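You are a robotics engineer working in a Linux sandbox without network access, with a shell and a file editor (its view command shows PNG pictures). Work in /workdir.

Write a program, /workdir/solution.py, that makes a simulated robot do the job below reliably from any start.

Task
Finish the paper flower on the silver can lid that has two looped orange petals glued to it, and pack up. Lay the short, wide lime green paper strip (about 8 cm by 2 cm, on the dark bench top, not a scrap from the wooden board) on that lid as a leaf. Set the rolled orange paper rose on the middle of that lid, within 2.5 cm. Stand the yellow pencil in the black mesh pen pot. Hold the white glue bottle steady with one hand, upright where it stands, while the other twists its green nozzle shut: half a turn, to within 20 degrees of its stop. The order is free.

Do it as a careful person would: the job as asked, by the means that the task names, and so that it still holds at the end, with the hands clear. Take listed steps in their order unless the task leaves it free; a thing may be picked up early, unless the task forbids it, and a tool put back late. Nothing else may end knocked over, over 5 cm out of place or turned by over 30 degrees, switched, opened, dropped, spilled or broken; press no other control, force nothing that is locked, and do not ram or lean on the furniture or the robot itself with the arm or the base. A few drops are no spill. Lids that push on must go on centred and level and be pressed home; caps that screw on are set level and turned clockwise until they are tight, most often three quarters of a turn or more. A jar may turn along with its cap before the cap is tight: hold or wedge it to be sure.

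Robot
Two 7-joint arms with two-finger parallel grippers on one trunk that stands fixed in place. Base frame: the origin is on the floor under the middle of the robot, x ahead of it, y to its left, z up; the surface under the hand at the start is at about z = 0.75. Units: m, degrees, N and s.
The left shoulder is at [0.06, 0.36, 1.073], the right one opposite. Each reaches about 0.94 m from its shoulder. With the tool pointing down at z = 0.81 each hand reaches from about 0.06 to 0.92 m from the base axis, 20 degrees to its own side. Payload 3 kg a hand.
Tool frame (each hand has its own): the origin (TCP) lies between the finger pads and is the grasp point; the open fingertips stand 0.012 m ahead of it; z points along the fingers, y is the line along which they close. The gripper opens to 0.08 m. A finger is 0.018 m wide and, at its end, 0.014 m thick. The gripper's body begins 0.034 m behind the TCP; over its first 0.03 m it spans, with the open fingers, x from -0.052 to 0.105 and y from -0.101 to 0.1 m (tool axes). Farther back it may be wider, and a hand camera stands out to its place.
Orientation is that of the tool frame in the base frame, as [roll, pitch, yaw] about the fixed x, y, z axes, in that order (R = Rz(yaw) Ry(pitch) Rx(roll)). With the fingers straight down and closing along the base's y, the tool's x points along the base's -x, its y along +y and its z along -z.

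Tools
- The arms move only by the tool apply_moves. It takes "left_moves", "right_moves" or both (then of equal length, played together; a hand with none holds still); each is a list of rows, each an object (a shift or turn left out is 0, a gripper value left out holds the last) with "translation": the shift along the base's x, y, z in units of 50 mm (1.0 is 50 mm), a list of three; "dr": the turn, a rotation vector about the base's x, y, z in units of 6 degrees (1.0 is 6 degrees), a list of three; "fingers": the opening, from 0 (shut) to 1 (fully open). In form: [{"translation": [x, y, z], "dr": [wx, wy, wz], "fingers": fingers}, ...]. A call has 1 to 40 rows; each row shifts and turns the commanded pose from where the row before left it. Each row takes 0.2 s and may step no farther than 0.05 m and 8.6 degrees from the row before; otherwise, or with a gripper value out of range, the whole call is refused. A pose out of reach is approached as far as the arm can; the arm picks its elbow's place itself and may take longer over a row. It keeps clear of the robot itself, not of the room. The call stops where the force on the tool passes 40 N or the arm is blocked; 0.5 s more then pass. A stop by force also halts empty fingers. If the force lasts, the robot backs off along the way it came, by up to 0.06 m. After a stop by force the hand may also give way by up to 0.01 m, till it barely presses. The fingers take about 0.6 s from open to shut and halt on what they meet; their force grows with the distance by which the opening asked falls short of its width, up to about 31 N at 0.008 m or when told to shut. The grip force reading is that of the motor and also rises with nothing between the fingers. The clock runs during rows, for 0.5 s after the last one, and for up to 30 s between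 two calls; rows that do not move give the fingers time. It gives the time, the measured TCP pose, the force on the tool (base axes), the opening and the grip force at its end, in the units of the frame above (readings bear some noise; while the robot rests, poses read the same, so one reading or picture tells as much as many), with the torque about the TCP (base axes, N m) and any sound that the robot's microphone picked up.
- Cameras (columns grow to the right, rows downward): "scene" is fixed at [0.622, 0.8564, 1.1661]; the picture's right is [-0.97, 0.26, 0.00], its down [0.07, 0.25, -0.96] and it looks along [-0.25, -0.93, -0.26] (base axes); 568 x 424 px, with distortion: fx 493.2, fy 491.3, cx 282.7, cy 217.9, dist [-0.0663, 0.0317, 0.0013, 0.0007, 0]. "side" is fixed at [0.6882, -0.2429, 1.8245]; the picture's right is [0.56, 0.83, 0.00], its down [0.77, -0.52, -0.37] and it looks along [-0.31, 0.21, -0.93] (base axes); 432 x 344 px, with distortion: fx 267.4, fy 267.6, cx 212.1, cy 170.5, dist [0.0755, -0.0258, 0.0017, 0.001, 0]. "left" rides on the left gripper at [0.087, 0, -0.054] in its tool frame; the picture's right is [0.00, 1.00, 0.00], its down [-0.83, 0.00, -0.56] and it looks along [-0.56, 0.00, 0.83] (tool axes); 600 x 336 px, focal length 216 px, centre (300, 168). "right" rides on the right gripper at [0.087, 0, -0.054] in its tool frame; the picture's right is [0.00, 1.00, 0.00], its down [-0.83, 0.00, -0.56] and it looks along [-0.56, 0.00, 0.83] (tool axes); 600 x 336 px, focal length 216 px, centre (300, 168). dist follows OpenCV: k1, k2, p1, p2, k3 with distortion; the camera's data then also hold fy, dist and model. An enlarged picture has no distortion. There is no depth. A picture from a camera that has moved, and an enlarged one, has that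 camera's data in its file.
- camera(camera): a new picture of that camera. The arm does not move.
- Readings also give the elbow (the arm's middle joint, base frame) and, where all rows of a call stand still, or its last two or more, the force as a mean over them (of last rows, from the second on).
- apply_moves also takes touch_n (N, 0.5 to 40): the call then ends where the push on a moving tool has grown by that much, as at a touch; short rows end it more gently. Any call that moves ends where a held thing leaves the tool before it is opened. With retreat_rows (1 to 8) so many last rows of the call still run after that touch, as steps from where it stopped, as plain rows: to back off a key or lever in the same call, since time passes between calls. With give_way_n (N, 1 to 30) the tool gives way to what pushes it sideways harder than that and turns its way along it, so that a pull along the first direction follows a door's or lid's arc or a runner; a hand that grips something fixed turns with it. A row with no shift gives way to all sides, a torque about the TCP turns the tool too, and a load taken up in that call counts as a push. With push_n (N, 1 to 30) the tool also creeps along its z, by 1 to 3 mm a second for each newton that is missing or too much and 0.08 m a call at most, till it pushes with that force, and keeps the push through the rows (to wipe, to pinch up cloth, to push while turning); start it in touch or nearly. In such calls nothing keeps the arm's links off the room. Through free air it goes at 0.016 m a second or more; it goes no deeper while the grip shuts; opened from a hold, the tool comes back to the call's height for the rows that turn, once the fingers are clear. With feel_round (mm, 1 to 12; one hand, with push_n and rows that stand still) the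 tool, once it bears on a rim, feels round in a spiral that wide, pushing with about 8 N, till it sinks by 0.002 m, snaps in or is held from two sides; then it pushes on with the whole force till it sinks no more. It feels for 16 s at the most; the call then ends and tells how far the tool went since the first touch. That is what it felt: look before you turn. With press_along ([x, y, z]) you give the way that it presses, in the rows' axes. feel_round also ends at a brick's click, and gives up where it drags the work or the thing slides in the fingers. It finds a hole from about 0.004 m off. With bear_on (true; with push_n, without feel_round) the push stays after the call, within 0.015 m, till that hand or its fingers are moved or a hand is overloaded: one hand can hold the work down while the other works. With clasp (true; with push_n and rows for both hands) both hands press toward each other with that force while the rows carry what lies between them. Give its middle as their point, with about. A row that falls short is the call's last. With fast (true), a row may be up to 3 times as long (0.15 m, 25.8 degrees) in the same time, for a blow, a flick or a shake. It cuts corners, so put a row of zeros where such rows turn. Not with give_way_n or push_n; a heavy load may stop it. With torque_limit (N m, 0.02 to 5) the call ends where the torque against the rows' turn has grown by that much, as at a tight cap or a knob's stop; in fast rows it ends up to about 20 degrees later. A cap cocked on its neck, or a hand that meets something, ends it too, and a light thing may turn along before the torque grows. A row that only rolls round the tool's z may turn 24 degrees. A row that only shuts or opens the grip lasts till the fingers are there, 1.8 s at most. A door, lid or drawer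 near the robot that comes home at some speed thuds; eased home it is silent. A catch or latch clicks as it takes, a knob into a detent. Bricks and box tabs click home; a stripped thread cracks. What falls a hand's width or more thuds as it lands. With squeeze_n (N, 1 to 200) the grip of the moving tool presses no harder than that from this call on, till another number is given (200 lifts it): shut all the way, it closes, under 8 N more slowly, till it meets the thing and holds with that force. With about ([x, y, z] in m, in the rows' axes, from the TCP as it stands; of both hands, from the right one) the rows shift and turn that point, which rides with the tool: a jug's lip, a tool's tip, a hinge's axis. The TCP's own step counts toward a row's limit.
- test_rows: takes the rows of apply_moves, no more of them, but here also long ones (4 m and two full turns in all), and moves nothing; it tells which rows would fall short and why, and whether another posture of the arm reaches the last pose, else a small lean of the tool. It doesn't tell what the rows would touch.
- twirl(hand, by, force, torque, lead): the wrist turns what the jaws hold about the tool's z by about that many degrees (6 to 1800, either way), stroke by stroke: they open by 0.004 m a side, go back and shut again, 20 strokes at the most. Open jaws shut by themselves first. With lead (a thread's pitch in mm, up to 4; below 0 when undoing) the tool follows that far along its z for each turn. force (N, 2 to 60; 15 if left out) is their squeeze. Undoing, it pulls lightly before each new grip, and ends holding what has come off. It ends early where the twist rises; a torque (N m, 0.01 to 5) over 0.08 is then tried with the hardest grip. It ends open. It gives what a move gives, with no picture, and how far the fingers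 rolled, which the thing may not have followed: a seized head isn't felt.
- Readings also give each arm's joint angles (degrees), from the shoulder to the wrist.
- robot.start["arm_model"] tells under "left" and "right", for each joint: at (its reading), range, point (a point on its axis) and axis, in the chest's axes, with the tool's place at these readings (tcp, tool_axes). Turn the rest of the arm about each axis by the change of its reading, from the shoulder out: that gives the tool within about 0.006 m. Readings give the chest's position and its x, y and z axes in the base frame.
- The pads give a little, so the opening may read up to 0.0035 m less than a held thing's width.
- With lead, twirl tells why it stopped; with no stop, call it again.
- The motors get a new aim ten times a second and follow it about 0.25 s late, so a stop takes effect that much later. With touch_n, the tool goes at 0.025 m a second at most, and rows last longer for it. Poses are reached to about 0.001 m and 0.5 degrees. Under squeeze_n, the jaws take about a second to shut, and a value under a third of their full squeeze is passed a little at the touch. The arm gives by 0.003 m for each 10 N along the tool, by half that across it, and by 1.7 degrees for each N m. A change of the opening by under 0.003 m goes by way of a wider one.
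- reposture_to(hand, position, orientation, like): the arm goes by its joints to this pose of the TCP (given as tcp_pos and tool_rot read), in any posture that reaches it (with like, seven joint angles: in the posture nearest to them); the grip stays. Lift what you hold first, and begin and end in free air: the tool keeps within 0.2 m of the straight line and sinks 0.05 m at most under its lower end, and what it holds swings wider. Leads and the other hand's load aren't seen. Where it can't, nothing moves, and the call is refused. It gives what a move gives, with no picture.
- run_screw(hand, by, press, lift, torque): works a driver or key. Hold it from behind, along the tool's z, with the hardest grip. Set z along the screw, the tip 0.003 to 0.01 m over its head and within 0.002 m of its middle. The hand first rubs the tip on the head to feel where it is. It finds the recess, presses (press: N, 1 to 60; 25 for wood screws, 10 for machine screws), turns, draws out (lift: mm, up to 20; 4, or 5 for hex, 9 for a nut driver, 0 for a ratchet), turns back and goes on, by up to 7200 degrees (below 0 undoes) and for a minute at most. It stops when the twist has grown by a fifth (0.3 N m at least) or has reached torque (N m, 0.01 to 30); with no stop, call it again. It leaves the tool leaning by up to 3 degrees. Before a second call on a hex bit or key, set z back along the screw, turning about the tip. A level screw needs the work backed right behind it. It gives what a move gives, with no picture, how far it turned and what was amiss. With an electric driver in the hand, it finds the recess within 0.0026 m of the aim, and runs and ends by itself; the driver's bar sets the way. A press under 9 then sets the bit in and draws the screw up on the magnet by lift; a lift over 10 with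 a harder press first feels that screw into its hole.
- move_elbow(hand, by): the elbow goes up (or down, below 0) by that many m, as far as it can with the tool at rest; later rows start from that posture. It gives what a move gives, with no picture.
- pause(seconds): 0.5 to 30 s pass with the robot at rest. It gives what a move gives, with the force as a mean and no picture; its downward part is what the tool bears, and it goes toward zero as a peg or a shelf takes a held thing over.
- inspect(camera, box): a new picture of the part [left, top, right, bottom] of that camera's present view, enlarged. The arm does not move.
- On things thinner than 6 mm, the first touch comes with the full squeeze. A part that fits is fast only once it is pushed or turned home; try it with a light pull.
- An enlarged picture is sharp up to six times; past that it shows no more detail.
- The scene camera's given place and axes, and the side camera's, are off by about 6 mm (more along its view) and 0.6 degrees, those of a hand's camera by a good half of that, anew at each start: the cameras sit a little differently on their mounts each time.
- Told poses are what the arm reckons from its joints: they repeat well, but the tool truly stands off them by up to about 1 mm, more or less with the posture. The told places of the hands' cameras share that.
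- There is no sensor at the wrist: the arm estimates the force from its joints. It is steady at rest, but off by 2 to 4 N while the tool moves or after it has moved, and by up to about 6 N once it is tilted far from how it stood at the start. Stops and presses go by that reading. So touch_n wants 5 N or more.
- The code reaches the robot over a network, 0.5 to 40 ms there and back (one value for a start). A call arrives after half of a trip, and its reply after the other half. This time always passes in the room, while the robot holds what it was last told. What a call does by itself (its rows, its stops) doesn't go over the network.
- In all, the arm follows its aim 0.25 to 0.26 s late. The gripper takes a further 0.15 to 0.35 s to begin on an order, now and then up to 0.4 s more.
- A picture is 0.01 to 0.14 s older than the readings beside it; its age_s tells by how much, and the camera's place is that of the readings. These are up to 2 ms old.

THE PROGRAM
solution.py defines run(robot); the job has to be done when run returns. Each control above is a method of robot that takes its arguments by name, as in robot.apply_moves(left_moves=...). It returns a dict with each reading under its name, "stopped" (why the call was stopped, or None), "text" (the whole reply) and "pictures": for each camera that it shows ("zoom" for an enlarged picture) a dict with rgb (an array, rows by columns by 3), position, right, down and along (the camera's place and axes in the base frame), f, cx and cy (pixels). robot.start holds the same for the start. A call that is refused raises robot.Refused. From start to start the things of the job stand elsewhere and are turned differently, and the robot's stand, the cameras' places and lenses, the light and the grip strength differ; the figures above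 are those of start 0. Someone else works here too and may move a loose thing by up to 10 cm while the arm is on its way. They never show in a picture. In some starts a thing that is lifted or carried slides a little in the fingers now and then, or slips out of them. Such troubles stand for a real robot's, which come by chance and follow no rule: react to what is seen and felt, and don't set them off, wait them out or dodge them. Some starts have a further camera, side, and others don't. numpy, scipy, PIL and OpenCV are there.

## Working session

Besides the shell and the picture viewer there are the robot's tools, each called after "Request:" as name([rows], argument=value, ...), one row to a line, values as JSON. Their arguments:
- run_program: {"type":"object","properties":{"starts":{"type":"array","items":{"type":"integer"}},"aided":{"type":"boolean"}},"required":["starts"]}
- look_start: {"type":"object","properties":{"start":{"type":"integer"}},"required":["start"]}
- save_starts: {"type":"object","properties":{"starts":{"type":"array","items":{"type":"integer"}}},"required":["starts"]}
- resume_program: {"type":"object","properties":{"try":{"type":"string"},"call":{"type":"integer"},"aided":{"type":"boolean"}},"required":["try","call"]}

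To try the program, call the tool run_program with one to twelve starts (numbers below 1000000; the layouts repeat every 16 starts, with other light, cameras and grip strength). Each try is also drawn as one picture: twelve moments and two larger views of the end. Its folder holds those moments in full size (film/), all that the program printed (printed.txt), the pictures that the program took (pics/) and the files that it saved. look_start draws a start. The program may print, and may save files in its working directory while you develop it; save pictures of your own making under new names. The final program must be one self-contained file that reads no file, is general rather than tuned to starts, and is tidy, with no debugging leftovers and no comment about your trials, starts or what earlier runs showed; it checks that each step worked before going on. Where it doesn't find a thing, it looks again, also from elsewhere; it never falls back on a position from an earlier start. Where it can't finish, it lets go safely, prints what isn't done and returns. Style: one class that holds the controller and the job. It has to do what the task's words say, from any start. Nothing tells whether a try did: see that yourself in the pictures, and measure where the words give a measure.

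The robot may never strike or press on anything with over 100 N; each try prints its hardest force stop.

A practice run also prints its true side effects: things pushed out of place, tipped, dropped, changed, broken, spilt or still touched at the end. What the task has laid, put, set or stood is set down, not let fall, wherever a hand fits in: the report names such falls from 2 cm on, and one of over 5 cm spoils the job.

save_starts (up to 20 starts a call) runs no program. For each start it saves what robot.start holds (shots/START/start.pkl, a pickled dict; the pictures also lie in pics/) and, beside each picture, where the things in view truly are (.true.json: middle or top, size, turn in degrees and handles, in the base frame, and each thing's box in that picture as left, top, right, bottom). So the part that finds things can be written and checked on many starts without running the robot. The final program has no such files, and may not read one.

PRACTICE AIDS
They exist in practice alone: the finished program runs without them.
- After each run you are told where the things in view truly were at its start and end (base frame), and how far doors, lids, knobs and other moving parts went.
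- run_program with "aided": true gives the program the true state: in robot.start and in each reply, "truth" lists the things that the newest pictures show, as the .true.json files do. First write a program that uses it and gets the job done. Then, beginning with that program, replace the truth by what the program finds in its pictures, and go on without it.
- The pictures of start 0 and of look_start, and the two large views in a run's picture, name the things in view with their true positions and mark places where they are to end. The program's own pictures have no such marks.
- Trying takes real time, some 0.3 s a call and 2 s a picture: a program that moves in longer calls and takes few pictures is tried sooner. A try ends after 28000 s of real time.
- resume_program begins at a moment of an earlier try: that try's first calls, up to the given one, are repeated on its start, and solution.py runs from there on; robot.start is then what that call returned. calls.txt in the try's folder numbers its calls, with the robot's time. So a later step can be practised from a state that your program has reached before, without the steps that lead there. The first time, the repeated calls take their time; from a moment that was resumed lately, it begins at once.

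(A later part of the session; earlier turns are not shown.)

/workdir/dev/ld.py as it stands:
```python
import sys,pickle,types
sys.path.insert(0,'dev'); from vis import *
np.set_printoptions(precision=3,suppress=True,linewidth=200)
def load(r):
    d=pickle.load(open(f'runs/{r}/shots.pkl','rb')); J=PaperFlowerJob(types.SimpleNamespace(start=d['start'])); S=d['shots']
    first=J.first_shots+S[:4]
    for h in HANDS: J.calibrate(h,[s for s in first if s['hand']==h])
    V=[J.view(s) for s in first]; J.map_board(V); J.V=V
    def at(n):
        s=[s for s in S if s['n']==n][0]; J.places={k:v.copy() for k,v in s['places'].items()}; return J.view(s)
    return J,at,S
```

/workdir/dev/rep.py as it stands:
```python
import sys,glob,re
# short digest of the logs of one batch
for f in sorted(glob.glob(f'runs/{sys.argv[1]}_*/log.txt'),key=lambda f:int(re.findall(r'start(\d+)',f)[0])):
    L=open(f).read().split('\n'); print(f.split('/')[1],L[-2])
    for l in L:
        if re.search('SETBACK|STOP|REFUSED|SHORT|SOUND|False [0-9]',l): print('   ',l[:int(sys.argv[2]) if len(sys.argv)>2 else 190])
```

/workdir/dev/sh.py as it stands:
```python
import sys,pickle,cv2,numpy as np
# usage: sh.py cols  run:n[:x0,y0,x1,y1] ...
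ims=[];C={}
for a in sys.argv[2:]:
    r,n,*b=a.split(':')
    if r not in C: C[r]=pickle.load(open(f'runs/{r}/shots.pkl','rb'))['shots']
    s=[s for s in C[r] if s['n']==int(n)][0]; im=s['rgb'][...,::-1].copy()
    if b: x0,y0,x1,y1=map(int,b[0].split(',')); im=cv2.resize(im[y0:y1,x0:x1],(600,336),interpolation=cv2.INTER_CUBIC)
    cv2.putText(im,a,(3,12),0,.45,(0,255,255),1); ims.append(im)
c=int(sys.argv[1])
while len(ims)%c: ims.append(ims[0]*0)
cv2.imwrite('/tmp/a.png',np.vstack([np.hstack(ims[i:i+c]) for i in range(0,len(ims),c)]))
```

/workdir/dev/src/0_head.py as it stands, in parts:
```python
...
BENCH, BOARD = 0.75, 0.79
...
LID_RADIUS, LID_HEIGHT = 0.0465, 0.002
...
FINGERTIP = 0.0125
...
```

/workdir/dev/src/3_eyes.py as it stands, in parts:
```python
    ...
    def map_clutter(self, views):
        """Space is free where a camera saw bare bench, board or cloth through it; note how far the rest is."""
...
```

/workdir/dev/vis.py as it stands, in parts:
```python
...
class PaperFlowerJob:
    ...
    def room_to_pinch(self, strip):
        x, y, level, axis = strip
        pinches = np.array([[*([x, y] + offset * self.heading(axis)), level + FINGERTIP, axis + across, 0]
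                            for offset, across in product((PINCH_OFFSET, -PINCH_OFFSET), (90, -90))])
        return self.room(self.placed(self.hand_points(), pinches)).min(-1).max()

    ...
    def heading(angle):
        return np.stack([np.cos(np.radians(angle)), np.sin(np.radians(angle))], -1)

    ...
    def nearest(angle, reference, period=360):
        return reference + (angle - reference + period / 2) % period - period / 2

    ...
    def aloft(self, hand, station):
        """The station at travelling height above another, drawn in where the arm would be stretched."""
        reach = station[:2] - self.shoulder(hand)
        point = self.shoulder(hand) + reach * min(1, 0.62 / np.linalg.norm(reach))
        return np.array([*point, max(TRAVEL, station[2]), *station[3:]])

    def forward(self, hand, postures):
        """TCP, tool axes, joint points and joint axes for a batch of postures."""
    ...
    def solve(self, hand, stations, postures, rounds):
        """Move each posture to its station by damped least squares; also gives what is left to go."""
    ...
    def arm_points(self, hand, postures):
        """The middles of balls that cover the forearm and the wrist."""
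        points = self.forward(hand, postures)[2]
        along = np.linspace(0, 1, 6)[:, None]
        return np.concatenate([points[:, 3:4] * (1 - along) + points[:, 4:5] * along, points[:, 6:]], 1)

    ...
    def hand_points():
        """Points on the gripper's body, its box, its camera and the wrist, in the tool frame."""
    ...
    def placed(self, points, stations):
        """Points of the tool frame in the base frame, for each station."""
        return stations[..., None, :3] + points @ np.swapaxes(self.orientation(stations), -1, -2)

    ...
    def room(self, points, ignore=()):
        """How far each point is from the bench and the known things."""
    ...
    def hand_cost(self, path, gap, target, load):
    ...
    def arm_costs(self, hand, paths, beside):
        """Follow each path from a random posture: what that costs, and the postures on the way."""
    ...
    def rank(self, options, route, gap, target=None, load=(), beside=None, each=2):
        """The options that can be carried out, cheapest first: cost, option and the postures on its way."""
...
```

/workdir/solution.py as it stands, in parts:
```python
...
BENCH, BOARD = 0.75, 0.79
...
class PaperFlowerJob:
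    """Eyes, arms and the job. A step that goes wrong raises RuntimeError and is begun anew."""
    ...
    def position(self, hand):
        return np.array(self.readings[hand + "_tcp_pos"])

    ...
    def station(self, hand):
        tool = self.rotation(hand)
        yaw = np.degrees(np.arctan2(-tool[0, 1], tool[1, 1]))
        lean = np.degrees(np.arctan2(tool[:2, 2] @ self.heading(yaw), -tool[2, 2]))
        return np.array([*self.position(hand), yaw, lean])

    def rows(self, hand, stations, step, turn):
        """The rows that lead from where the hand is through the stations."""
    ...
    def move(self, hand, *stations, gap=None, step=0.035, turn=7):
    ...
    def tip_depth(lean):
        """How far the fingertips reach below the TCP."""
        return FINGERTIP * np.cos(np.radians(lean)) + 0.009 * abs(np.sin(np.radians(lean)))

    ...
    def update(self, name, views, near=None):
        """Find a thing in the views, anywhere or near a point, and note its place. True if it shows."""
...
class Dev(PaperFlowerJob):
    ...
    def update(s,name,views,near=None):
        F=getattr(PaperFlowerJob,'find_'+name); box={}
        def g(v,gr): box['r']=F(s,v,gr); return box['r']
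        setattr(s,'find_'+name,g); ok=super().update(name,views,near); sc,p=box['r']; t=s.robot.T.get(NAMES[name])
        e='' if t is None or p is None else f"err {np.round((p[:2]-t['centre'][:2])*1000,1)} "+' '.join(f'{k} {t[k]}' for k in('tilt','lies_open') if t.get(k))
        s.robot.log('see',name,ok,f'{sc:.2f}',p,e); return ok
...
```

```bash
cd /workdir && python dev/rep.py 014 260 | grep -v "no hand has a clear" ; for s in 35 2; do echo; sed -n '/== stand/,/== lay/p' runs/014_start$s/log.txt | cut -c1-170 | head -16; done; echo; sed -n '/== lay/,/== set/p' runs/014_start2/log.txt | cut -c1-150 | head -24
```

```text
014_start2 [207 t299] end cpu 17
    [14 t18] see bottle False 0.24 [ 0.726 -0.064  0.75   0.   ] err [162. -74.] 
    [28 t40] see bottle False 0.21 [ 0.726 -0.064  0.75   0.   ] err [162. -74.] 
    [59 t81] REFUSED reposture_to it found no way there; nothing moved
    [61 t82] REFUSED reposture_to it found no way there; nothing moved
    [115 t167] STOP apply_moves stopped in row 8 (left hand): the force on the tool passed its limit at 40 N (the readings are from after the stop); the commanded pose is now the measured one
    [115 t167] SETBACK RuntimeError: stopped in row 8 (left hand): the force on the tool passed its limit at 40 N (the readings are from after the stop); the commanded pose is now the measured one ['attempt', 'stand_pencil', 'touch_down', 'lower', 'lower', 'apply'
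    [156 t222] SETBACK RuntimeError: the pinch missed the strip ['attempt', 'lay_strip']
014_start6 [174 t252] end cpu 13
    [71 t106] STOP apply_moves stopped in row 6 (left hand): the held thing left the tool; the commanded pose is now the measured one
    [71 t106] SETBACK RuntimeError: stopped in row 6 (left hand): the held thing left the tool; the commanded pose is now the measured one ['attempt', 'stand_pencil', 'carry', 'move', 'apply']
014_start7 [137 t206] end cpu 12
014_start32 [108 t169] end cpu 18
014_start35 [144 t213] end cpu 12
    [66 t100] STOP apply_moves stopped in row 7 (left hand): the force on the tool passed its limit at 40 N (the readings are from after the stop); the commanded pose is now the measured one
    [66 t100] SETBACK RuntimeError: stopped in row 7 (left hand): the force on the tool passed its limit at 40 N (the readings are from after the stop); the commanded pose is now the measured one ['attempt', 'stand_pencil', 'touch_down', 'lower', 'lower', 'apply']
014_start36 [161 t239] end cpu 15
    [134 t196] SETBACK RuntimeError: the rose has moved ['attempt', 'set_rose', 'approach', 'confirm']

[57 t86] == stand the pencil in the pot
[60 t92] begin pencil ('left', 180, 30) [ 28 -10  16 131   9  47 -25] cost (1.1, 43)
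[62 t94] see pencil True 0.98 [  0.458  -0.062   0.75  116.199] err [-1.6  1.7] 
[64 t96] see pencil True 0.96 [  0.458  -0.061   0.75  116.163] err [-2.5  3. ] 
[66 t100] STOP apply_moves stopped in row 7 (left hand): the force on the tool passed its limit at 40 N (the readings are from after the stop); the commanded pose is now 
[66 t100] SETBACK RuntimeError: stopped in row 7 (left hand): the force on the tool passed its limit at 40 N (the readings are from after the stop); the commanded pose is
[69 t106] begin pencil ('left', 180, 0) [ 25 -10  18 131  10  47 -27] cost (1.1, 46)
[71 t108] see pencil True 0.97 [  0.458  -0.062   0.75  116.271] err [-1.8  2.4] 
[73 t109] see pencil True 0.98 [  0.458  -0.061   0.75  116.267] err [-2.2  3. ] 
[75 t112] lower True dz -0.3 gap 0.0302 [1.0, 1.3, 0.8]
[77 t115] grip left 0.0052 27.9 [  0.433  -0.012   0.765 -63.959  11.7  ] [0.8, 0.9, 1.7]
[80 t121] see pot True 1.01 [0.255 0.073 0.75  0.   ] err [0. 0.] 
[83 t127] lower False dz 0.2 gap 0.0052 [1.4, 1.4, -2.5]
[88 t133] begin None ('left', 330) [ 27 -17  20 132  10  78  13] cost (0.1, 43)
[90 t134] see pot True 0.82 [0.254 0.075 0.75  0.   ] err [-1.  2.] 
[94 t136] == lay the strip on the lid

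[107 t154] == stand the pencil in the pot
[109 t161] begin pencil ('left', 180, 30) [  3 -52  56 145  47  64 -19] cost (1.9, 31)
[111 t162] see pencil True 0.98 [  0.27   -0.063   0.75  129.324] err [-0.3  0.1] 
[113 t164] see pencil True 0.98 [  0.271  -0.063   0.75  129.472] err [ 1.1 -0.1] 
[115 t167] STOP apply_moves stopped in row 8 (left hand): the force on the tool passed its limit at 40 N (the readings are from after the stop); the commanded pose is now
[115 t167] SETBACK RuntimeError: stopped in row 8 (left hand): the force on the tool passed its limit at 40 N (the readings are from after the stop); the commanded pose i
[118 t172] begin pencil ('left', 180, 60) [  0 -56  57 146  50  68 -23] cost (2.1, 29)
[120 t173] see pencil True 0.98 [  0.27   -0.063   0.75  129.378] err [ 0.2 -0.2] 
[122 t175] see pencil True 0.98 [  0.272  -0.063   0.75  129.397] err [ 1.6 -0.1] 
[124 t178] lower True dz 0.0 gap 0.0296 [1.5, 3.0, 2.8]
[126 t181] grip left 0.0055 23.6 [  0.237  -0.021   0.765 -50.562  12.   ] [1.3, 2.1, 1.9]
[129 t188] see pot True 0.85 [0.286 0.283 0.75  0.   ] err [-2.  0.] 
[132 t195] lower False dz 0.4 gap 0.0055 [0.4, -0.1, 1.3]
[137 t200] begin None ('left', 330) [-47 -66  53 145  36  98 -50] cost (1.1, 33)
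[139 t202] see pot True 0.90 [0.286 0.284 0.75  0.   ] err [-2.  1.] 
[143 t205] == lay the strip on the lid

[143 t205] == lay the strip on the lid
[147 t211] begin strip ('right', -0.021, -90, 0.87) [ 13 -23   8 141   4  62 -71] cost (1.9, 25)
[149 t213] see strip True 0.88 [  0.429  -0.201   0.75  178.166] err [-1.1 -0.8] lies_open 1.0
[151 t215] see strip True 0.92 [  0.429  -0.201   0.75  177.598] err [-1.  -0.7] lies_open 1.0
[153 t219] lower True dz 0.6 gap 0.02 [0.2, 0.6, 1.2]
[155 t221] grip right 0.0 29.5 [ 0.45  -0.201  0.763 87.398  0.3  ] [0.6, 0.7, 2.9]
[156 t222] SETBACK RuntimeError: the pinch missed the strip ['attempt', 'lay_strip']
[161 t228] begin strip ('right', -0.021, -90, 0.94) [ 12 -23  10 141   4  62 -68] cost (1.9, 22)
[163 t229] see strip True 0.87 [  0.439  -0.201   0.75  178.291] err [-1. -1.] lies_open 1.0
[165 t231] see strip True 0.93 [  0.439  -0.201   0.75  177.854] err [-0.6 -0.8] lies_open 1.0
[167 t234] lower True dz 0.4 gap 0.02 [-0.1, 0.1, 0.7]
[169 t240] grip right 0.0018 4.6 [ 0.461 -0.201  0.763 88.     0.1  ] [-0.7, 0.4, 6.2]
[172 t248] see lid True 0.96 [ 0.709 -0.12   0.79  22.139] err [-1. -1.] 
[175 t254] lower True dz -0.2 gap 0.0016 [0.0, 0.6, 0.9]
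[180 t258] see lid True 0.83 [ 0.709 -0.12   0.79  21.985] err [-1. -1.] 
[180 t258] leaf True
[180 t258] == set the rose on the lid
[200 t288] == lay the strip on the lid
[203 t292] begin None ('right', 120) [ 24  12   6 102 -17  67 -83] cost (0.1, 28)
[205 t294] see lid True 0.84 [ 0.708 -0.12   0.79  17.845] err [-2. -1.] 
[205 t294] leaf True
[205 t294] == take the hands away
[207 t299] end cpu 17
```

```bash
cd /workdir && for s in 6 7 35 36; do grep -n "leaf\|see lid\|see strip\|grip.* 0.00[01]" runs/014_start$s/log.txt | cut -c1-130 | tail -n +3; echo; done; sed -n '/== stand/,/== lay/p' runs/014_start6/log.txt | cut -c1-150 | head -14
```

```text
51:[130 t185] see strip True 0.89 [  0.43   -0.25    0.75  178.155] err [ 0.3 -0.1] lies_open 1.0
52:[132 t187] see strip True 0.92 [  0.43   -0.25    0.75  178.281] err [ 0.3 -0.2] lies_open 1.0
54:[136 t197] grip right 0.0018 3.7 [ 0.452 -0.251  0.763 88.2   -0.3  ] [-0.9, -0.7, 3.3]
55:[139 t204] see lid True 0.96 [ 0.709 -0.17   0.79  22.712] err [ 0. -1.] 
57:[147 t213] see lid True 0.87 [ 0.709 -0.17   0.79  21.492] err [-1. -1.] 
58:[147 t213] leaf True
65:[160 t233] see lid True 0.91 [ 0.709 -0.17   0.79  18.458] err [-1. -1.] 
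67:[167 t240] see lid True 0.89 [ 0.71  -0.17   0.79  18.976] err [ 0. -1.] 
71:[172 t247] see lid True 0.90 [ 0.709 -0.169  0.79  17.959] err [-1.  0.] 
72:[172 t247] leaf True

39:[93 t137] see strip True 0.91 [  0.48   -0.251   0.75  177.927] err [ 0.2 -0.9] lies_open 1.0
40:[95 t138] see strip True 0.93 [  0.481  -0.251   0.75  178.038] err [ 0.6 -1.3] lies_open 1.0
42:[99 t148] grip right 0.0019 4.6 [ 0.503 -0.252  0.763 88.     0.1  ] [-1.2, -0.7, 6.7]
43:[102 t155] see lid True 0.98 [ 0.76  -0.17   0.79  22.323] err [ 1. -1.] 
45:[110 t165] see lid True 0.89 [ 0.759 -0.17   0.79  21.437] err [ 0. -1.] 
46:[110 t165] leaf True
53:[123 t186] see lid True 0.94 [ 0.759 -0.17   0.79  18.035] err [ 0. -1.] 
55:[130 t194] see lid True 0.94 [ 0.759 -0.17   0.79  18.169] err [ 0. -1.] 
59:[135 t201] see lid True 0.96 [ 0.759 -0.171  0.79  18.425] err [ 0. -2.] 
60:[135 t201] leaf True

44:[100 t144] see strip True 0.92 [  0.429  -0.2     0.75  177.752] err [-0.8 -0. ] lies_open 1.0
45:[102 t146] see strip True 0.95 [  0.43   -0.2     0.75  177.719] err [0.  0.3] lies_open 1.0
47:[106 t157] grip right 0.0017 10.8 [ 0.452 -0.201  0.763 87.7    0.1  ] [-0.5, -0.2, 5.7]
48:[109 t164] see lid True 0.97 [ 0.71  -0.118  0.79  21.922] err [1. 1.] 
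50:[117 t173] see lid True 0.87 [ 0.71  -0.118  0.79  21.775] err [0. 1.] 
51:[117 t173] leaf True
58:[130 t193] see lid True 0.94 [ 0.709 -0.118  0.79  18.652] err [-1.  1.] 
60:[137 t201] see lid True 0.90 [ 0.709 -0.118  0.79  18.571] err [-1.  1.] 
64:[142 t208] see lid True 0.89 [ 0.708 -0.119  0.79  17.656] err [-2.  0.] 
65:[142 t208] leaf True

41:[100 t149] see strip True 0.84 [   0.325   -0.129    0.75  -183.275] err [ 0.4 -1.1] lies_open 1.0
43:[105 t153] see strip True 0.84 [   0.327   -0.129    0.75  -183.374] err [ 2. -1.] lies_open 1.0
45:[110 t158] see strip True 0.89 [   0.328   -0.129    0.75  -183.221] err [ 3.3 -0.9] lies_open 1.0
46:[112 t160] see strip True 0.92 [   0.326   -0.127    0.75  -183.614] err [1.4 0.7] lies_open 1.0
48:[116 t169] grip right 0.0017 8.3 [ 0.347 -0.128  0.764 86.4    0.1  ] [1.1, -1.0, 4.8]
49:[119 t177] see lid True 0.95 [ 0.709 -0.116  0.79  21.542] err [-1.  3.] 
51:[127 t186] see lid True 0.87 [ 0.708 -0.116  0.79  21.383] err [-2.  3.] 
52:[127 t186] leaf True
63:[147 t219] see lid True 0.91 [ 0.708 -0.119  0.79  17.668] err [-2.  0.] 
65:[154 t226] see lid True 0.89 [ 0.708 -0.12   0.79  17.865] err [-2. -1.] 
69:[159 t234] see lid True 0.85 [ 0.711 -0.117  0.79  16.759] err [1. 2.] 
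70:[159 t234] leaf True

[59 t87] == stand the pencil in the pot
[62 t96] begin pencil ('left', 0, 150) [  29    4   33  111    1   77 -165] cost (1.3, 18)
[64 t97] see pencil True 0.99 [  0.272  -0.069   0.75  134.102] err [-2.4  1.4] 
[66 t99] see pencil True 0.98 [  0.272  -0.069   0.75  133.929] err [-1.9  0.9] 
[68 t102] lower True dz -0.4 gap 0.0299 [0.9, 0.0, 1.6]
[70 t104] grip left 0.0055 21.8 [  0.311  -0.109   0.765 134.1    12.   ] [-0.3, -1.3, 3.1]
[71 t106] STOP apply_moves stopped in row 6 (left hand): the held thing left the tool; the commanded pose is now the measured one
[71 t106] SETBACK RuntimeError: stopped in row 6 (left hand): the held thing left the tool; the commanded pose is now the measured one ['attempt', 'st
[76 t114] begin None ('left', 300) [ 24 -13  24 128   2  77 -14] cost (0.1, 47)
[78 t116] see pot True 1.01 [0.313 0.097 0.75  0.   ] err [-1.  0.] 
[85 t121] begin None ('left',) [  7  -2   8 111   9 105  14] cost (0.2, 2)
[92 t130] begin None ('right',) [ 10  -2   5 111   9 105  14] cost (0.2, 2)
[96 t135] see pencil True 0.98 [  0.27   -0.066   0.75  131.819] err [1.  2.1] tilt 2
[99 t143] begin pencil ('left', 0, 90) [  47    3   15  111    2   77 -167] cost (1.7, 18)
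```

```bash
cd /workdir && python dev/sh.py 3 014_start6:139:150,60,450,300 014_start6:147:200,40,400,152 014_start6:167:200,40,400,152 014_start7:110:200,40,400,152 014_start7:130:200,40,400,152 014_start2:12 2>&1 | tail -1; sed -n 64,67p runs/014_start35/calls.txt
```

```text
64 96.3 s camera
65 98.2 s apply_moves
66 100.0 s apply_moves
67 103.6 s apply_moves
```

View /tmp/a.png

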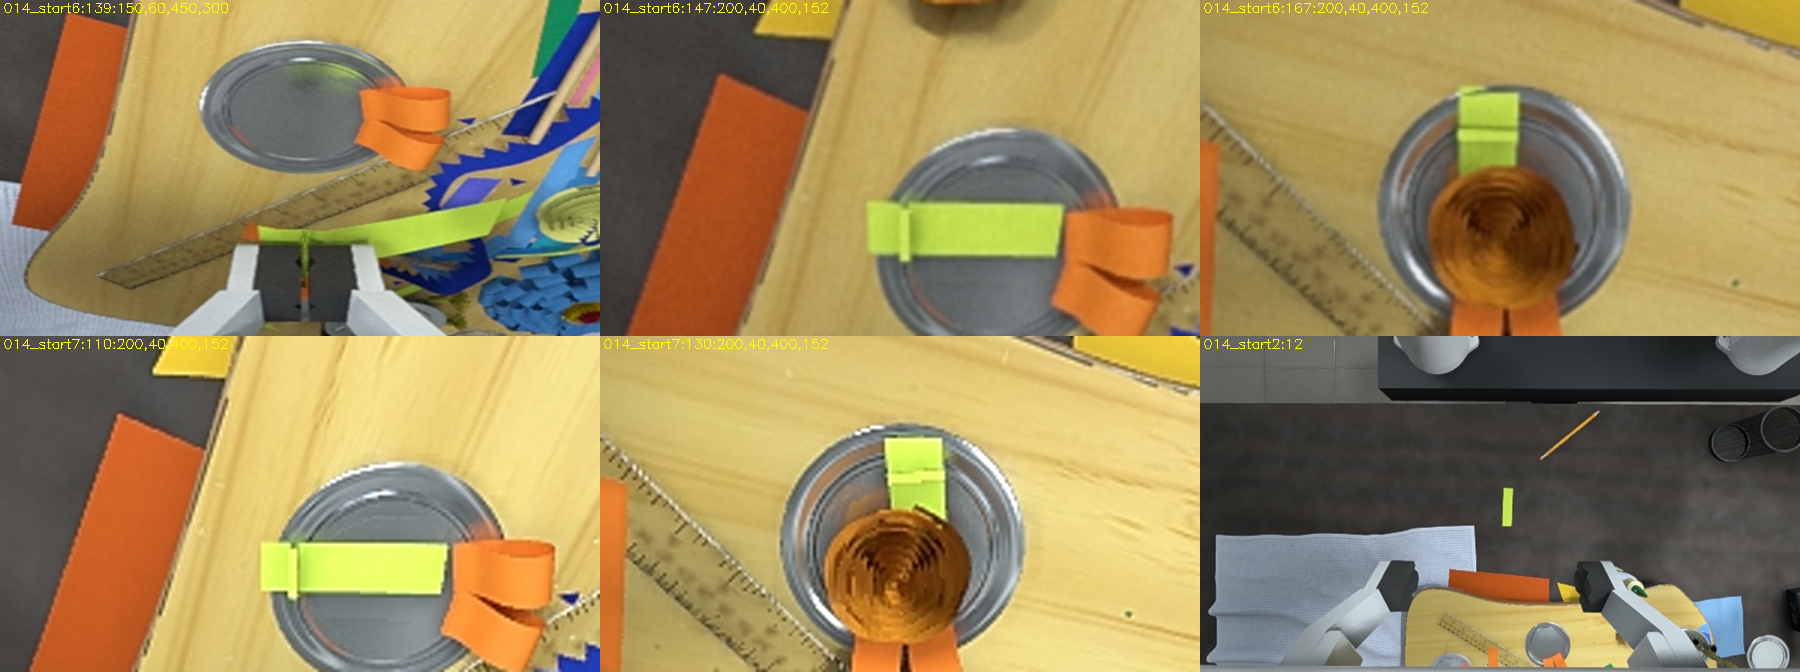

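```bash
cd /workdir && python dev/sh.py 2 014_start2:5 014_start2:7 014_start2:14 014_start2:12; cp solution.py /tmp/sol_hook.py; cat dev/src/*.py > solution.py; cat >> solution.py <<'E'

def run(robot):
    np.set_printoptions(precision=4, suppress=True, linewidth=200)
    J = PaperFlowerJob.__new__(PaperFlowerJob); J.robot = robot; J.readings = dict(robot.start); J.parked=set(); J.gripping=set()
    h="left"; s0=J.station(h); print(s0, J.tip_depth(12))
    for k,(step,tn) in enumerate([(0.002,5.5)]*4+[(0.001,5.5)]*4):
        s=s0+[0.0,0,0,0,0]
        goal=[*s[:2],BENCH+J.tip_depth(12)-0.006,*s[3:]]
        r=robot.apply_moves(left_moves=J.rows(h,[goal],step,5),touch_n=tn); J.readings.update(r)
        print(step,r["stopped"][:90] if r["stopped"] else None, f"dz {1000*(J.position(h)[2]-BENCH-J.tip_depth(12)):.1f}", r["left_wrist_force"])
        J.move(h,s0+[0,0,0.0003*k,0,0],step=0.012)
E
```

```text
(no output)
```

Request:
resume_program(try="014_start35", call=65)

```text
start 35: the program ran to its end; ended at 126 s after 16 calls; force stops 0; side effects: none; picture: runs/015_start35/film.png
truly, at the start (base frame, m): paper strip middle [0.43, -0.2, 0.75], its own corners [[0.389, -0.189, 0.75], [0.388, -0.209, 0.75], [0.471, -0.211, 0.75], [0.472, -0.192, 0.75]], 100% lying open; can lid with two petals middle [0.709, -0.119, 0.791], turned -90.0 degrees; paper rose middle [0.652, 0.076, 0.801], turned -97.0 degrees; pencil middle [0.46, -0.064, 0.753], turned 117.0 degrees; pen pot middle [0.255, 0.073, 0.799], turned -28.0 degrees; glue bottle middle [0.234, -0.074, 0.808], turned -73.0 degrees; glue nozzle middle [0.234, -0.074, 0.879], turned to 180.0 degrees (shut 0.0, open 180.0); glue gun switch middle [0.621, 0.445, 0.907], slid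 to 0.0 (shut 0.0, open 0.012); hot glue stick middle [0.581, 0.438, 0.884], slid to 0.0 (shut 0.0, open 0.044); tassel stand middle [0.722, 0.167, 0.838], turned -90.0 degrees; paper scrap middle [0.674, 0.2, 0.79], its own corners [[0.664, 0.206, 0.79], [0.669, 0.194, 0.79], [0.679, 0.186, 0.79], [0.683, 0.212, 0.79]], 100% lying open; paper scrap middle [0.692, 0.175, 0.79], its own corners [[0.684, 0.211, 0.79], [0.673, 0.141, 0.79], [0.698, 0.133, 0.79], [0.714, 0.217, 0.79]], 100% lying open; glue bottle collar middle [0.234, -0.074, 0.861], turned -73.0 degrees; glue gun middle [0.671, 0.454, 0.838], turned 10.0 degrees; glue gun trigger middle [0.666, 0.453, 0.849], slid to -0.0 (shut 0.0, open 0.01); paper scrap middle [0.768, 0.206, 0.79], its own corners [[0.763, 0.226, 0.79], [0.76, 0.191, 0.79], [0.773, 0.18, 0.79], [0.778, 0.228, 0.79]], 100% lying open
truly, at the end (base frame, m): paper strip middle [0.43, -0.2, 0.75], its own corners [[0.389, -0.189, 0.75], [0.388, -0.209, 0.75], [0.471, -0.211, 0.75], [0.472, -0.192, 0.75]], 100% lying open; can lid with two petals middle [0.709, -0.119, 0.791], turned -90.0 degrees; paper rose middle [0.652, 0.076, 0.801], turned -97.0 degrees; pencil middle [0.46, -0.064, 0.753], turned 117.0 degrees; pen pot middle [0.255, 0.073, 0.799], turned -28.0 degrees; glue bottle middle [0.233, -0.074, 0.808], turned -64.0 degrees; glue nozzle middle [0.233, -0.074, 0.879], turned to 0.0 degrees (shut 0.0, open 180.0); paper sheet middle [0.633, -0.049, 0.75], its own corners [[0.616, -0.012, 0.75], [0.598, -0.089, 0.75], [0.652, -0.07, 0.75], [0.666, -0.024, 0.75]], 100% lying open; glue bottle collar middle [0.233, -0.074, 0.861], turned -64.0 degrees; paper sheet middle [0.62, -0.22, 0.751], its own corners [[0.59, -0.108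, 0.75], [0.567, -0.329, 0.751], [0.654, -0.335, 0.751], [0.671, -0.109, 0.75]], 100% lying open; paper scrap middle [0.692, 0.175, 0.79], its own corners [[0.684, 0.211, 0.79], [0.673, 0.141, 0.79], [0.698, 0.133, 0.79], [0.714, 0.217, 0.79]], 100% lying open; paper scrap middle [0.674, 0.2, 0.79], its own corners [[0.664, 0.206, 0.79], [0.669, 0.194, 0.79], [0.679, 0.186, 0.79], [0.683, 0.212, 0.79]], 100% lying open; paper petal middle [0.744, -0.094, 0.801], its own corners [[0.725, -0.094, 0.792], [0.734, -0.111, 0.793], [0.762, -0.094, 0.804], [0.753, -0.078, 0.804]], 100% lying open; tassel stand middle [0.722, 0.167, 0.838], turned -90.0 degrees; paper petal middle [0.753, -0.116, 0.802], its own corners [[0.735, -0.11, 0.793], [0.738, -0.129, 0.792], [0.769, -0.123, 0.806], [0.766, -0.104, 0.806]], 99% lying open; paper scrap middle [0.772, -0.023, 0.79], its own corners [[0.747, 0.011, 0.79], [0.788, -0.063, 0.79], [0.798, -0.056, 0.79], [0.756, 0.017, 0.79]], 100% lying open
truly, parts that move: glue nozzle turns from 0 (shut) to 180 (open) degrees: 180 at the start, 0 to 180 on the way, 0 at the end; glue gun switch slides from 0 (shut) to 12 (open) mm: 0 at the start, 0 to 0 on the way, 0 at the end; hot glue stick slides from 0 (shut) to 44 (open) mm: 0 at the start, 0 to 0 on the way, 0 at the end; glue gun trigger slides from 0 (shut) to 10 (open) mm: -0 at the start, -0 to -0 on the way, -0 at the end
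[  0.4333  -0.0108   0.7739 -63.9     12.2   ] 0.014098050226532407
0.002 stopped in row 8 (left hand): the force on the tool changed by as much as was asked; the c dz -0.4 [-0.2, 1.5, 1.0]
0.002 stopped in row 8 (left hand): the force on the tool changed by as much as was asked; the c dz -0.3 [0.1, 1.8, 1.5]
0.002 stopped in row 8 (left hand): the force on the tool changed by as much as was asked; the c dz -0.5 [0.4, 2.2, 0.3]
0.002 stopped in row 8 (left hand): the force on the tool changed by as much as was asked; the c dz -0.3 [-0.6, 2.4, -1.2]
0.001 stopped in row 14 (left hand): the force on the tool changed by as much as was asked; the  dz 0.0 [0.4, 0.7, 0.1]
0.001 stopped in row 13 (left hand): the force on the tool changed by as much as was asked; the  dz -0.3 [2.0, 2.1, 0.3]
0.001 stopped in row 14 (left hand): the force on the tool changed by as much as was asked; the  dz -0.3 [0.4, 1.3, 0.5]
0.001 stopped in row 15 (left hand): the force on the tool changed by as much as was asked; the  dz -0.4 [0.3, 3.0, 3.0]
```

View /tmp/a.png

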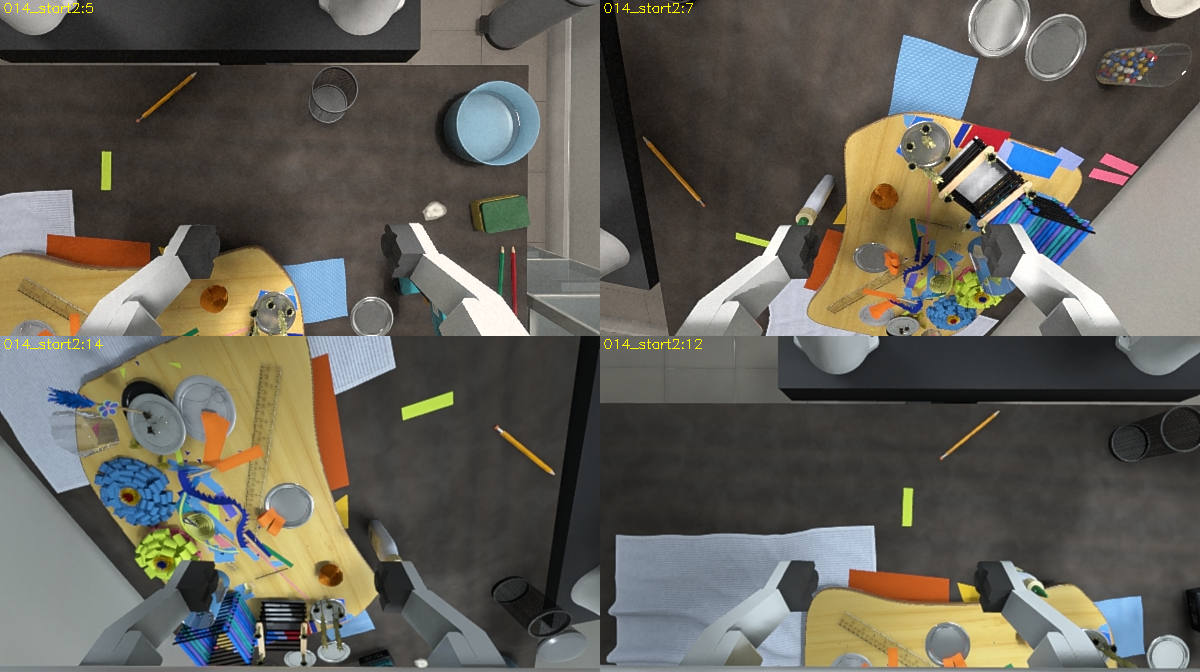

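```bash
cd /workdir && cat > /tmp/t32.py <<'E'
exec(open('dev/ld.py').read())
J,at,S=load('014_start32'); ns=[s['n'] for s in S]; print(ns); at(ns[-1]); at([n for n in ns if n<60][-1]); J.map_clutter(J.V); print(J.places)
del J.places['pencil']; J.set_down.add('pencil'); self=J
back, aside, swing=0.035, 0.011, 0
def route(_hand, offset, across, height):
    (x, y, level, axis), lid = self.places["strip"], self.places["lid"]
    pinch = [x, y] + offset * self.heading(axis)
    spot = lid[:2] - back * self.heading(lid[3]) + aside * self.heading(lid[3] + 90)
    yaw = axis + across + 180 * (offset > 0)
    end_yaw = self.nearest(lid[3] + swing + across, yaw)
    return [[*pinch, level + 0.18, yaw, 0], [*pinch, level + 0.055, yaw, 0], [*pinch, level + FINGERTIP, yaw, 0],
            [*pinch, height, yaw, 0], [*lid[:2], max(height, 0.91), end_yaw, 0],
            [*spot, BOARD + 0.06, end_yaw, 0], [*spot, BOARD + LID_HEIGHT + FINGERTIP, end_yaw, 0]]
print(J.room_to_pinch(J.places['strip']))
for o in product(['right'],(0.021,-0.021),(90,-90),(0.87,0.94)):
    st=np.array(route(*o)); path=np.concatenate([np.linspace(a,b,8) for a,b in zip(st,st[1:])])
    r=J.room(J.placed(J.hand_points(),path)).min(1).reshape(-1,8).min(1)
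    print(o,r,J.hand_cost(path,0.02,'strip',()),[ (round(c,1),P[20].round()) for c,_,P in J.rank([o],route,0.02,'strip')][:1])
E
python /tmp/t32.py; grep -n "SHORT\|REFUS" runs/014_start32/log.txt | head -3;  sed -n 57,62p runs/014_start2/calls.txt; grep -n "begin bottle" runs/014_start2/log.txt
```

```text
[5, 7, 12, 14, 18, 19, 29, 30, 33, 34, 41, 42, 49, 50, 54, 55, 62, 64, 71, 81, 83, 85, 91, 93, 99, 106]
{'lid': array([ 0.754, -0.17 ,  0.79 , 21.961]), 'rose': array([ 0.728, -0.006,  0.79 ,  0.   ]), 'strip': array([  0.48 ,  -0.254,   0.75 , 178.256]), 'pencil': array([  0.371,  -0.007,   0.75 , 119.255]), 'pot': array([0.46 , 0.282, 0.75 , 0.   ]), 'bottle': array([ 0.448, -0.313,  0.75 , 64.604])}
0.014657790730183144
('right', 0.021, 90, 0.87) [0.001 0.    0.    0.029 0.071 0.025] inf []
('right', 0.021, 90, 0.94) [0.001 0.    0.    0.082 0.071 0.025] inf []
('right', 0.021, -90, 0.87) [0.    0.    0.    0.018 0.071 0.025] inf []
('right', 0.021, -90, 0.94) [0.    0.    0.    0.082 0.071 0.025] inf []
('right', -0.021, 90, 0.87) [0.015 0.015 0.015 0.028 0.071 0.025] 1.1057286810919533 []
('right', -0.021, 90, 0.94) [0.015 0.015 0.015 0.082 0.071 0.025] 1.1038282468924316 []
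('right', -0.021, -90, 0.87) [0.015 0.011 0.011 0.028 0.071 0.025] 1.5987392774330498 []
('right', -0.021, -90, 0.94) [0.015 0.011 0.011 0.082 0.071 0.025] 1.596838843233528 []
57 79.5 s apply_moves
58 80.9 s apply_moves
59 81.8 s reposture_to
60 82.6 s reposture_to
61 84.7 s apply_moves
62 89.3 s reposture_to
19:[56 t78] begin bottle ('right', 270) [  46    5   12  131 -102   72  -44] cost (4.9, 2)
26:[72 t101] begin bottle ('left', 270) [  75   -9  -31  144 -137   51  -32] cost (5.6, 2)
27:[76 t107] begin bottle ('right', 270, 0) [  24    2   21  117  -15   54 -114] cost (1.8, 2)
```

```bash
cd /workdir && cat >> /tmp/t32.py <<'E'
print('---')
for o in [('right',-0.021,90,0.94),('right',-0.021,-90,0.94)]:
    st=np.array(route(*o)); st=[J.aloft('right',st[0]),*st]; path=np.concatenate([np.linspace(a,b,8) for a,b in zip(st,st[1:])])
    c,P=J.arm_costs('right',np.repeat([path],12,0),None)
    for p in P[:5]:
        q,e=J.solve('right',path,p,1); b=J.arm_points('right',p)
        print(p[0].round(),p[39].round(),'err',e.max().round(4),e.argmax(),'room',(J.room(b).min()-0.06).round(3))
    print(st[0],st[5])
E
python /tmp/t32.py | sed -n '/---/,$p'
```

```text
---
[-54. -35.  59. 134.  32.  69.  80.] [-112.  -80.   90.   87.   81.   90.  116.] err 0.5985 41 room -0.007
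[ -4. -17.  17. 135.   6.  61. 101.] [ 47.  37. -39.  93.  27.  57. 116.] err 0.6916 39 room -0.007
[-91. -96.  58. 128.  74. 119.  51.] [-113.  -90.   81.   87.   91.   98.  116.] err 0.598 41 room -0.007
[-24. -20.  34. 135.  13.  62.  95.] [ 47.  37. -39.  94.  27.  57. 116.] err 0.6917 39 room -0.007
[-160.  -96.   -6.  150.   86.  176.   26.] [-161.  -96.   -8.  171. -161.  165. -107.] err 0.8708 39 room 0.135
[  0.501  -0.254   1.08  268.256   0.   ] [  0.754  -0.17    0.94  111.961   0.   ]
[ 56. -22. -39. 135. -15.  63. -63.] [ 53.  52. -54.  80.  44.  69.  62.] err 0.0 29 room -0.007
[ 22. -17.  -8. 135.  -3.  61. -73.] [ 32.  40. -21.  82.  16.  61.  75.] err 0.0 39 room -0.007
[-13. -18.  25. 135.   9.  62. -82.] [ 6. 39. 12. 83. -9. 60. 88.] err 0.0 33 room -0.007
[-113.   26.  131.  134.  -22.   65.  -58.] [-123.  -59.  116.   80.   53.   74.   59.] err 0.0006 30 room -0.007
[-38. -25.  47. 135.  20.  64. -91.] [ -6.  42.  29.  82. -21.  62.  94.] err 0.0018 33 room -0.007
[ 0.501 -0.254  1.08  88.256  0.   ] [  0.754  -0.17    0.94  -68.039   0.   ]
```

```bash
cd /workdir && cat >> /tmp/t32.py <<'E'
print('+++')
tcp,tool,pts,ax=J.forward('right',P[1][20:21]); print(((pts[0]-tcp[0])@tool[0]).round(3)); print(J.room(J.arm_points('right',P[1][23:24])), J.arm_points('right',P[1][23:24])[0,-2:])
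E
python /tmp/t32.py | sed -n '/+++/,$p'; sed -n 19,26p runs/014_start2/log.txt | cut -c1-200
```

```text
+++
[[ 0.119  0.437 -0.292]
 [ 0.119  0.437 -0.292]
 [ 0.076  0.333 -0.587]
 [ 0.055  0.259 -0.558]
 [ 0.015  0.087 -0.207]
 [ 0.015  0.087 -0.207]
 [ 0.    -0.    -0.1  ]]
[[0.464 0.386 0.308 0.231 0.155 0.083 0.053]] [[ 0.414 -0.265  0.97 ]
 [ 0.501 -0.254  0.863]]
[56 t78] begin bottle ('right', 270) [  46    5   12  131 -102   72  -44] cost (4.9, 2)
[59 t81] REFUSED reposture_to it found no way there; nothing moved
[61 t82] REFUSED reposture_to it found no way there; nothing moved
[62 t83] SETBACK RuntimeError: no hand has a clear way there ['attempt', 'shut_glue', 'begin', 'begin']
[65 t89] begin None ('right', 300) [ 16  13  11 101  12  67  82] cost (0.1, 48)
[67 t91] see bottle True 0.81 [ 0.564  0.011  0.75  77.788] err [-0.3  0.8] 
[68 t91] nozzle 0 true 0 err [ 0.2 -0.5] axis -1 yaw -102.0 tilt 0
[72 t101] begin bottle ('left', 270) [  75   -9  -31  144 -137   51  -32] cost (5.6, 2)
```

```bash
cd /workdir && ls runs/014_start7/film | head -14; python - <<'E'
import cv2,glob,numpy as np
fs=sorted(glob.glob('runs/014_start7/film/*'))[:12]
ims=[cv2.imread(f) for f in fs]; print(ims[0].shape)
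ims=[ims[i] for i in (3,6,7,8,9,10)]
cv2.imwrite('/tmp/a.png',np.vstack([np.hstack(ims[:3]),np.hstack(ims[3:])]))
E
```

```text
00_0s.png
01_13s.png
02_36s.png
03_51s.png
04_69s.png
05_82s.png
06_100s.png
07_114s.png
08_135s.png
09_157s.png
10_190s.png
11_206s.png
(400, 640, 3)
```

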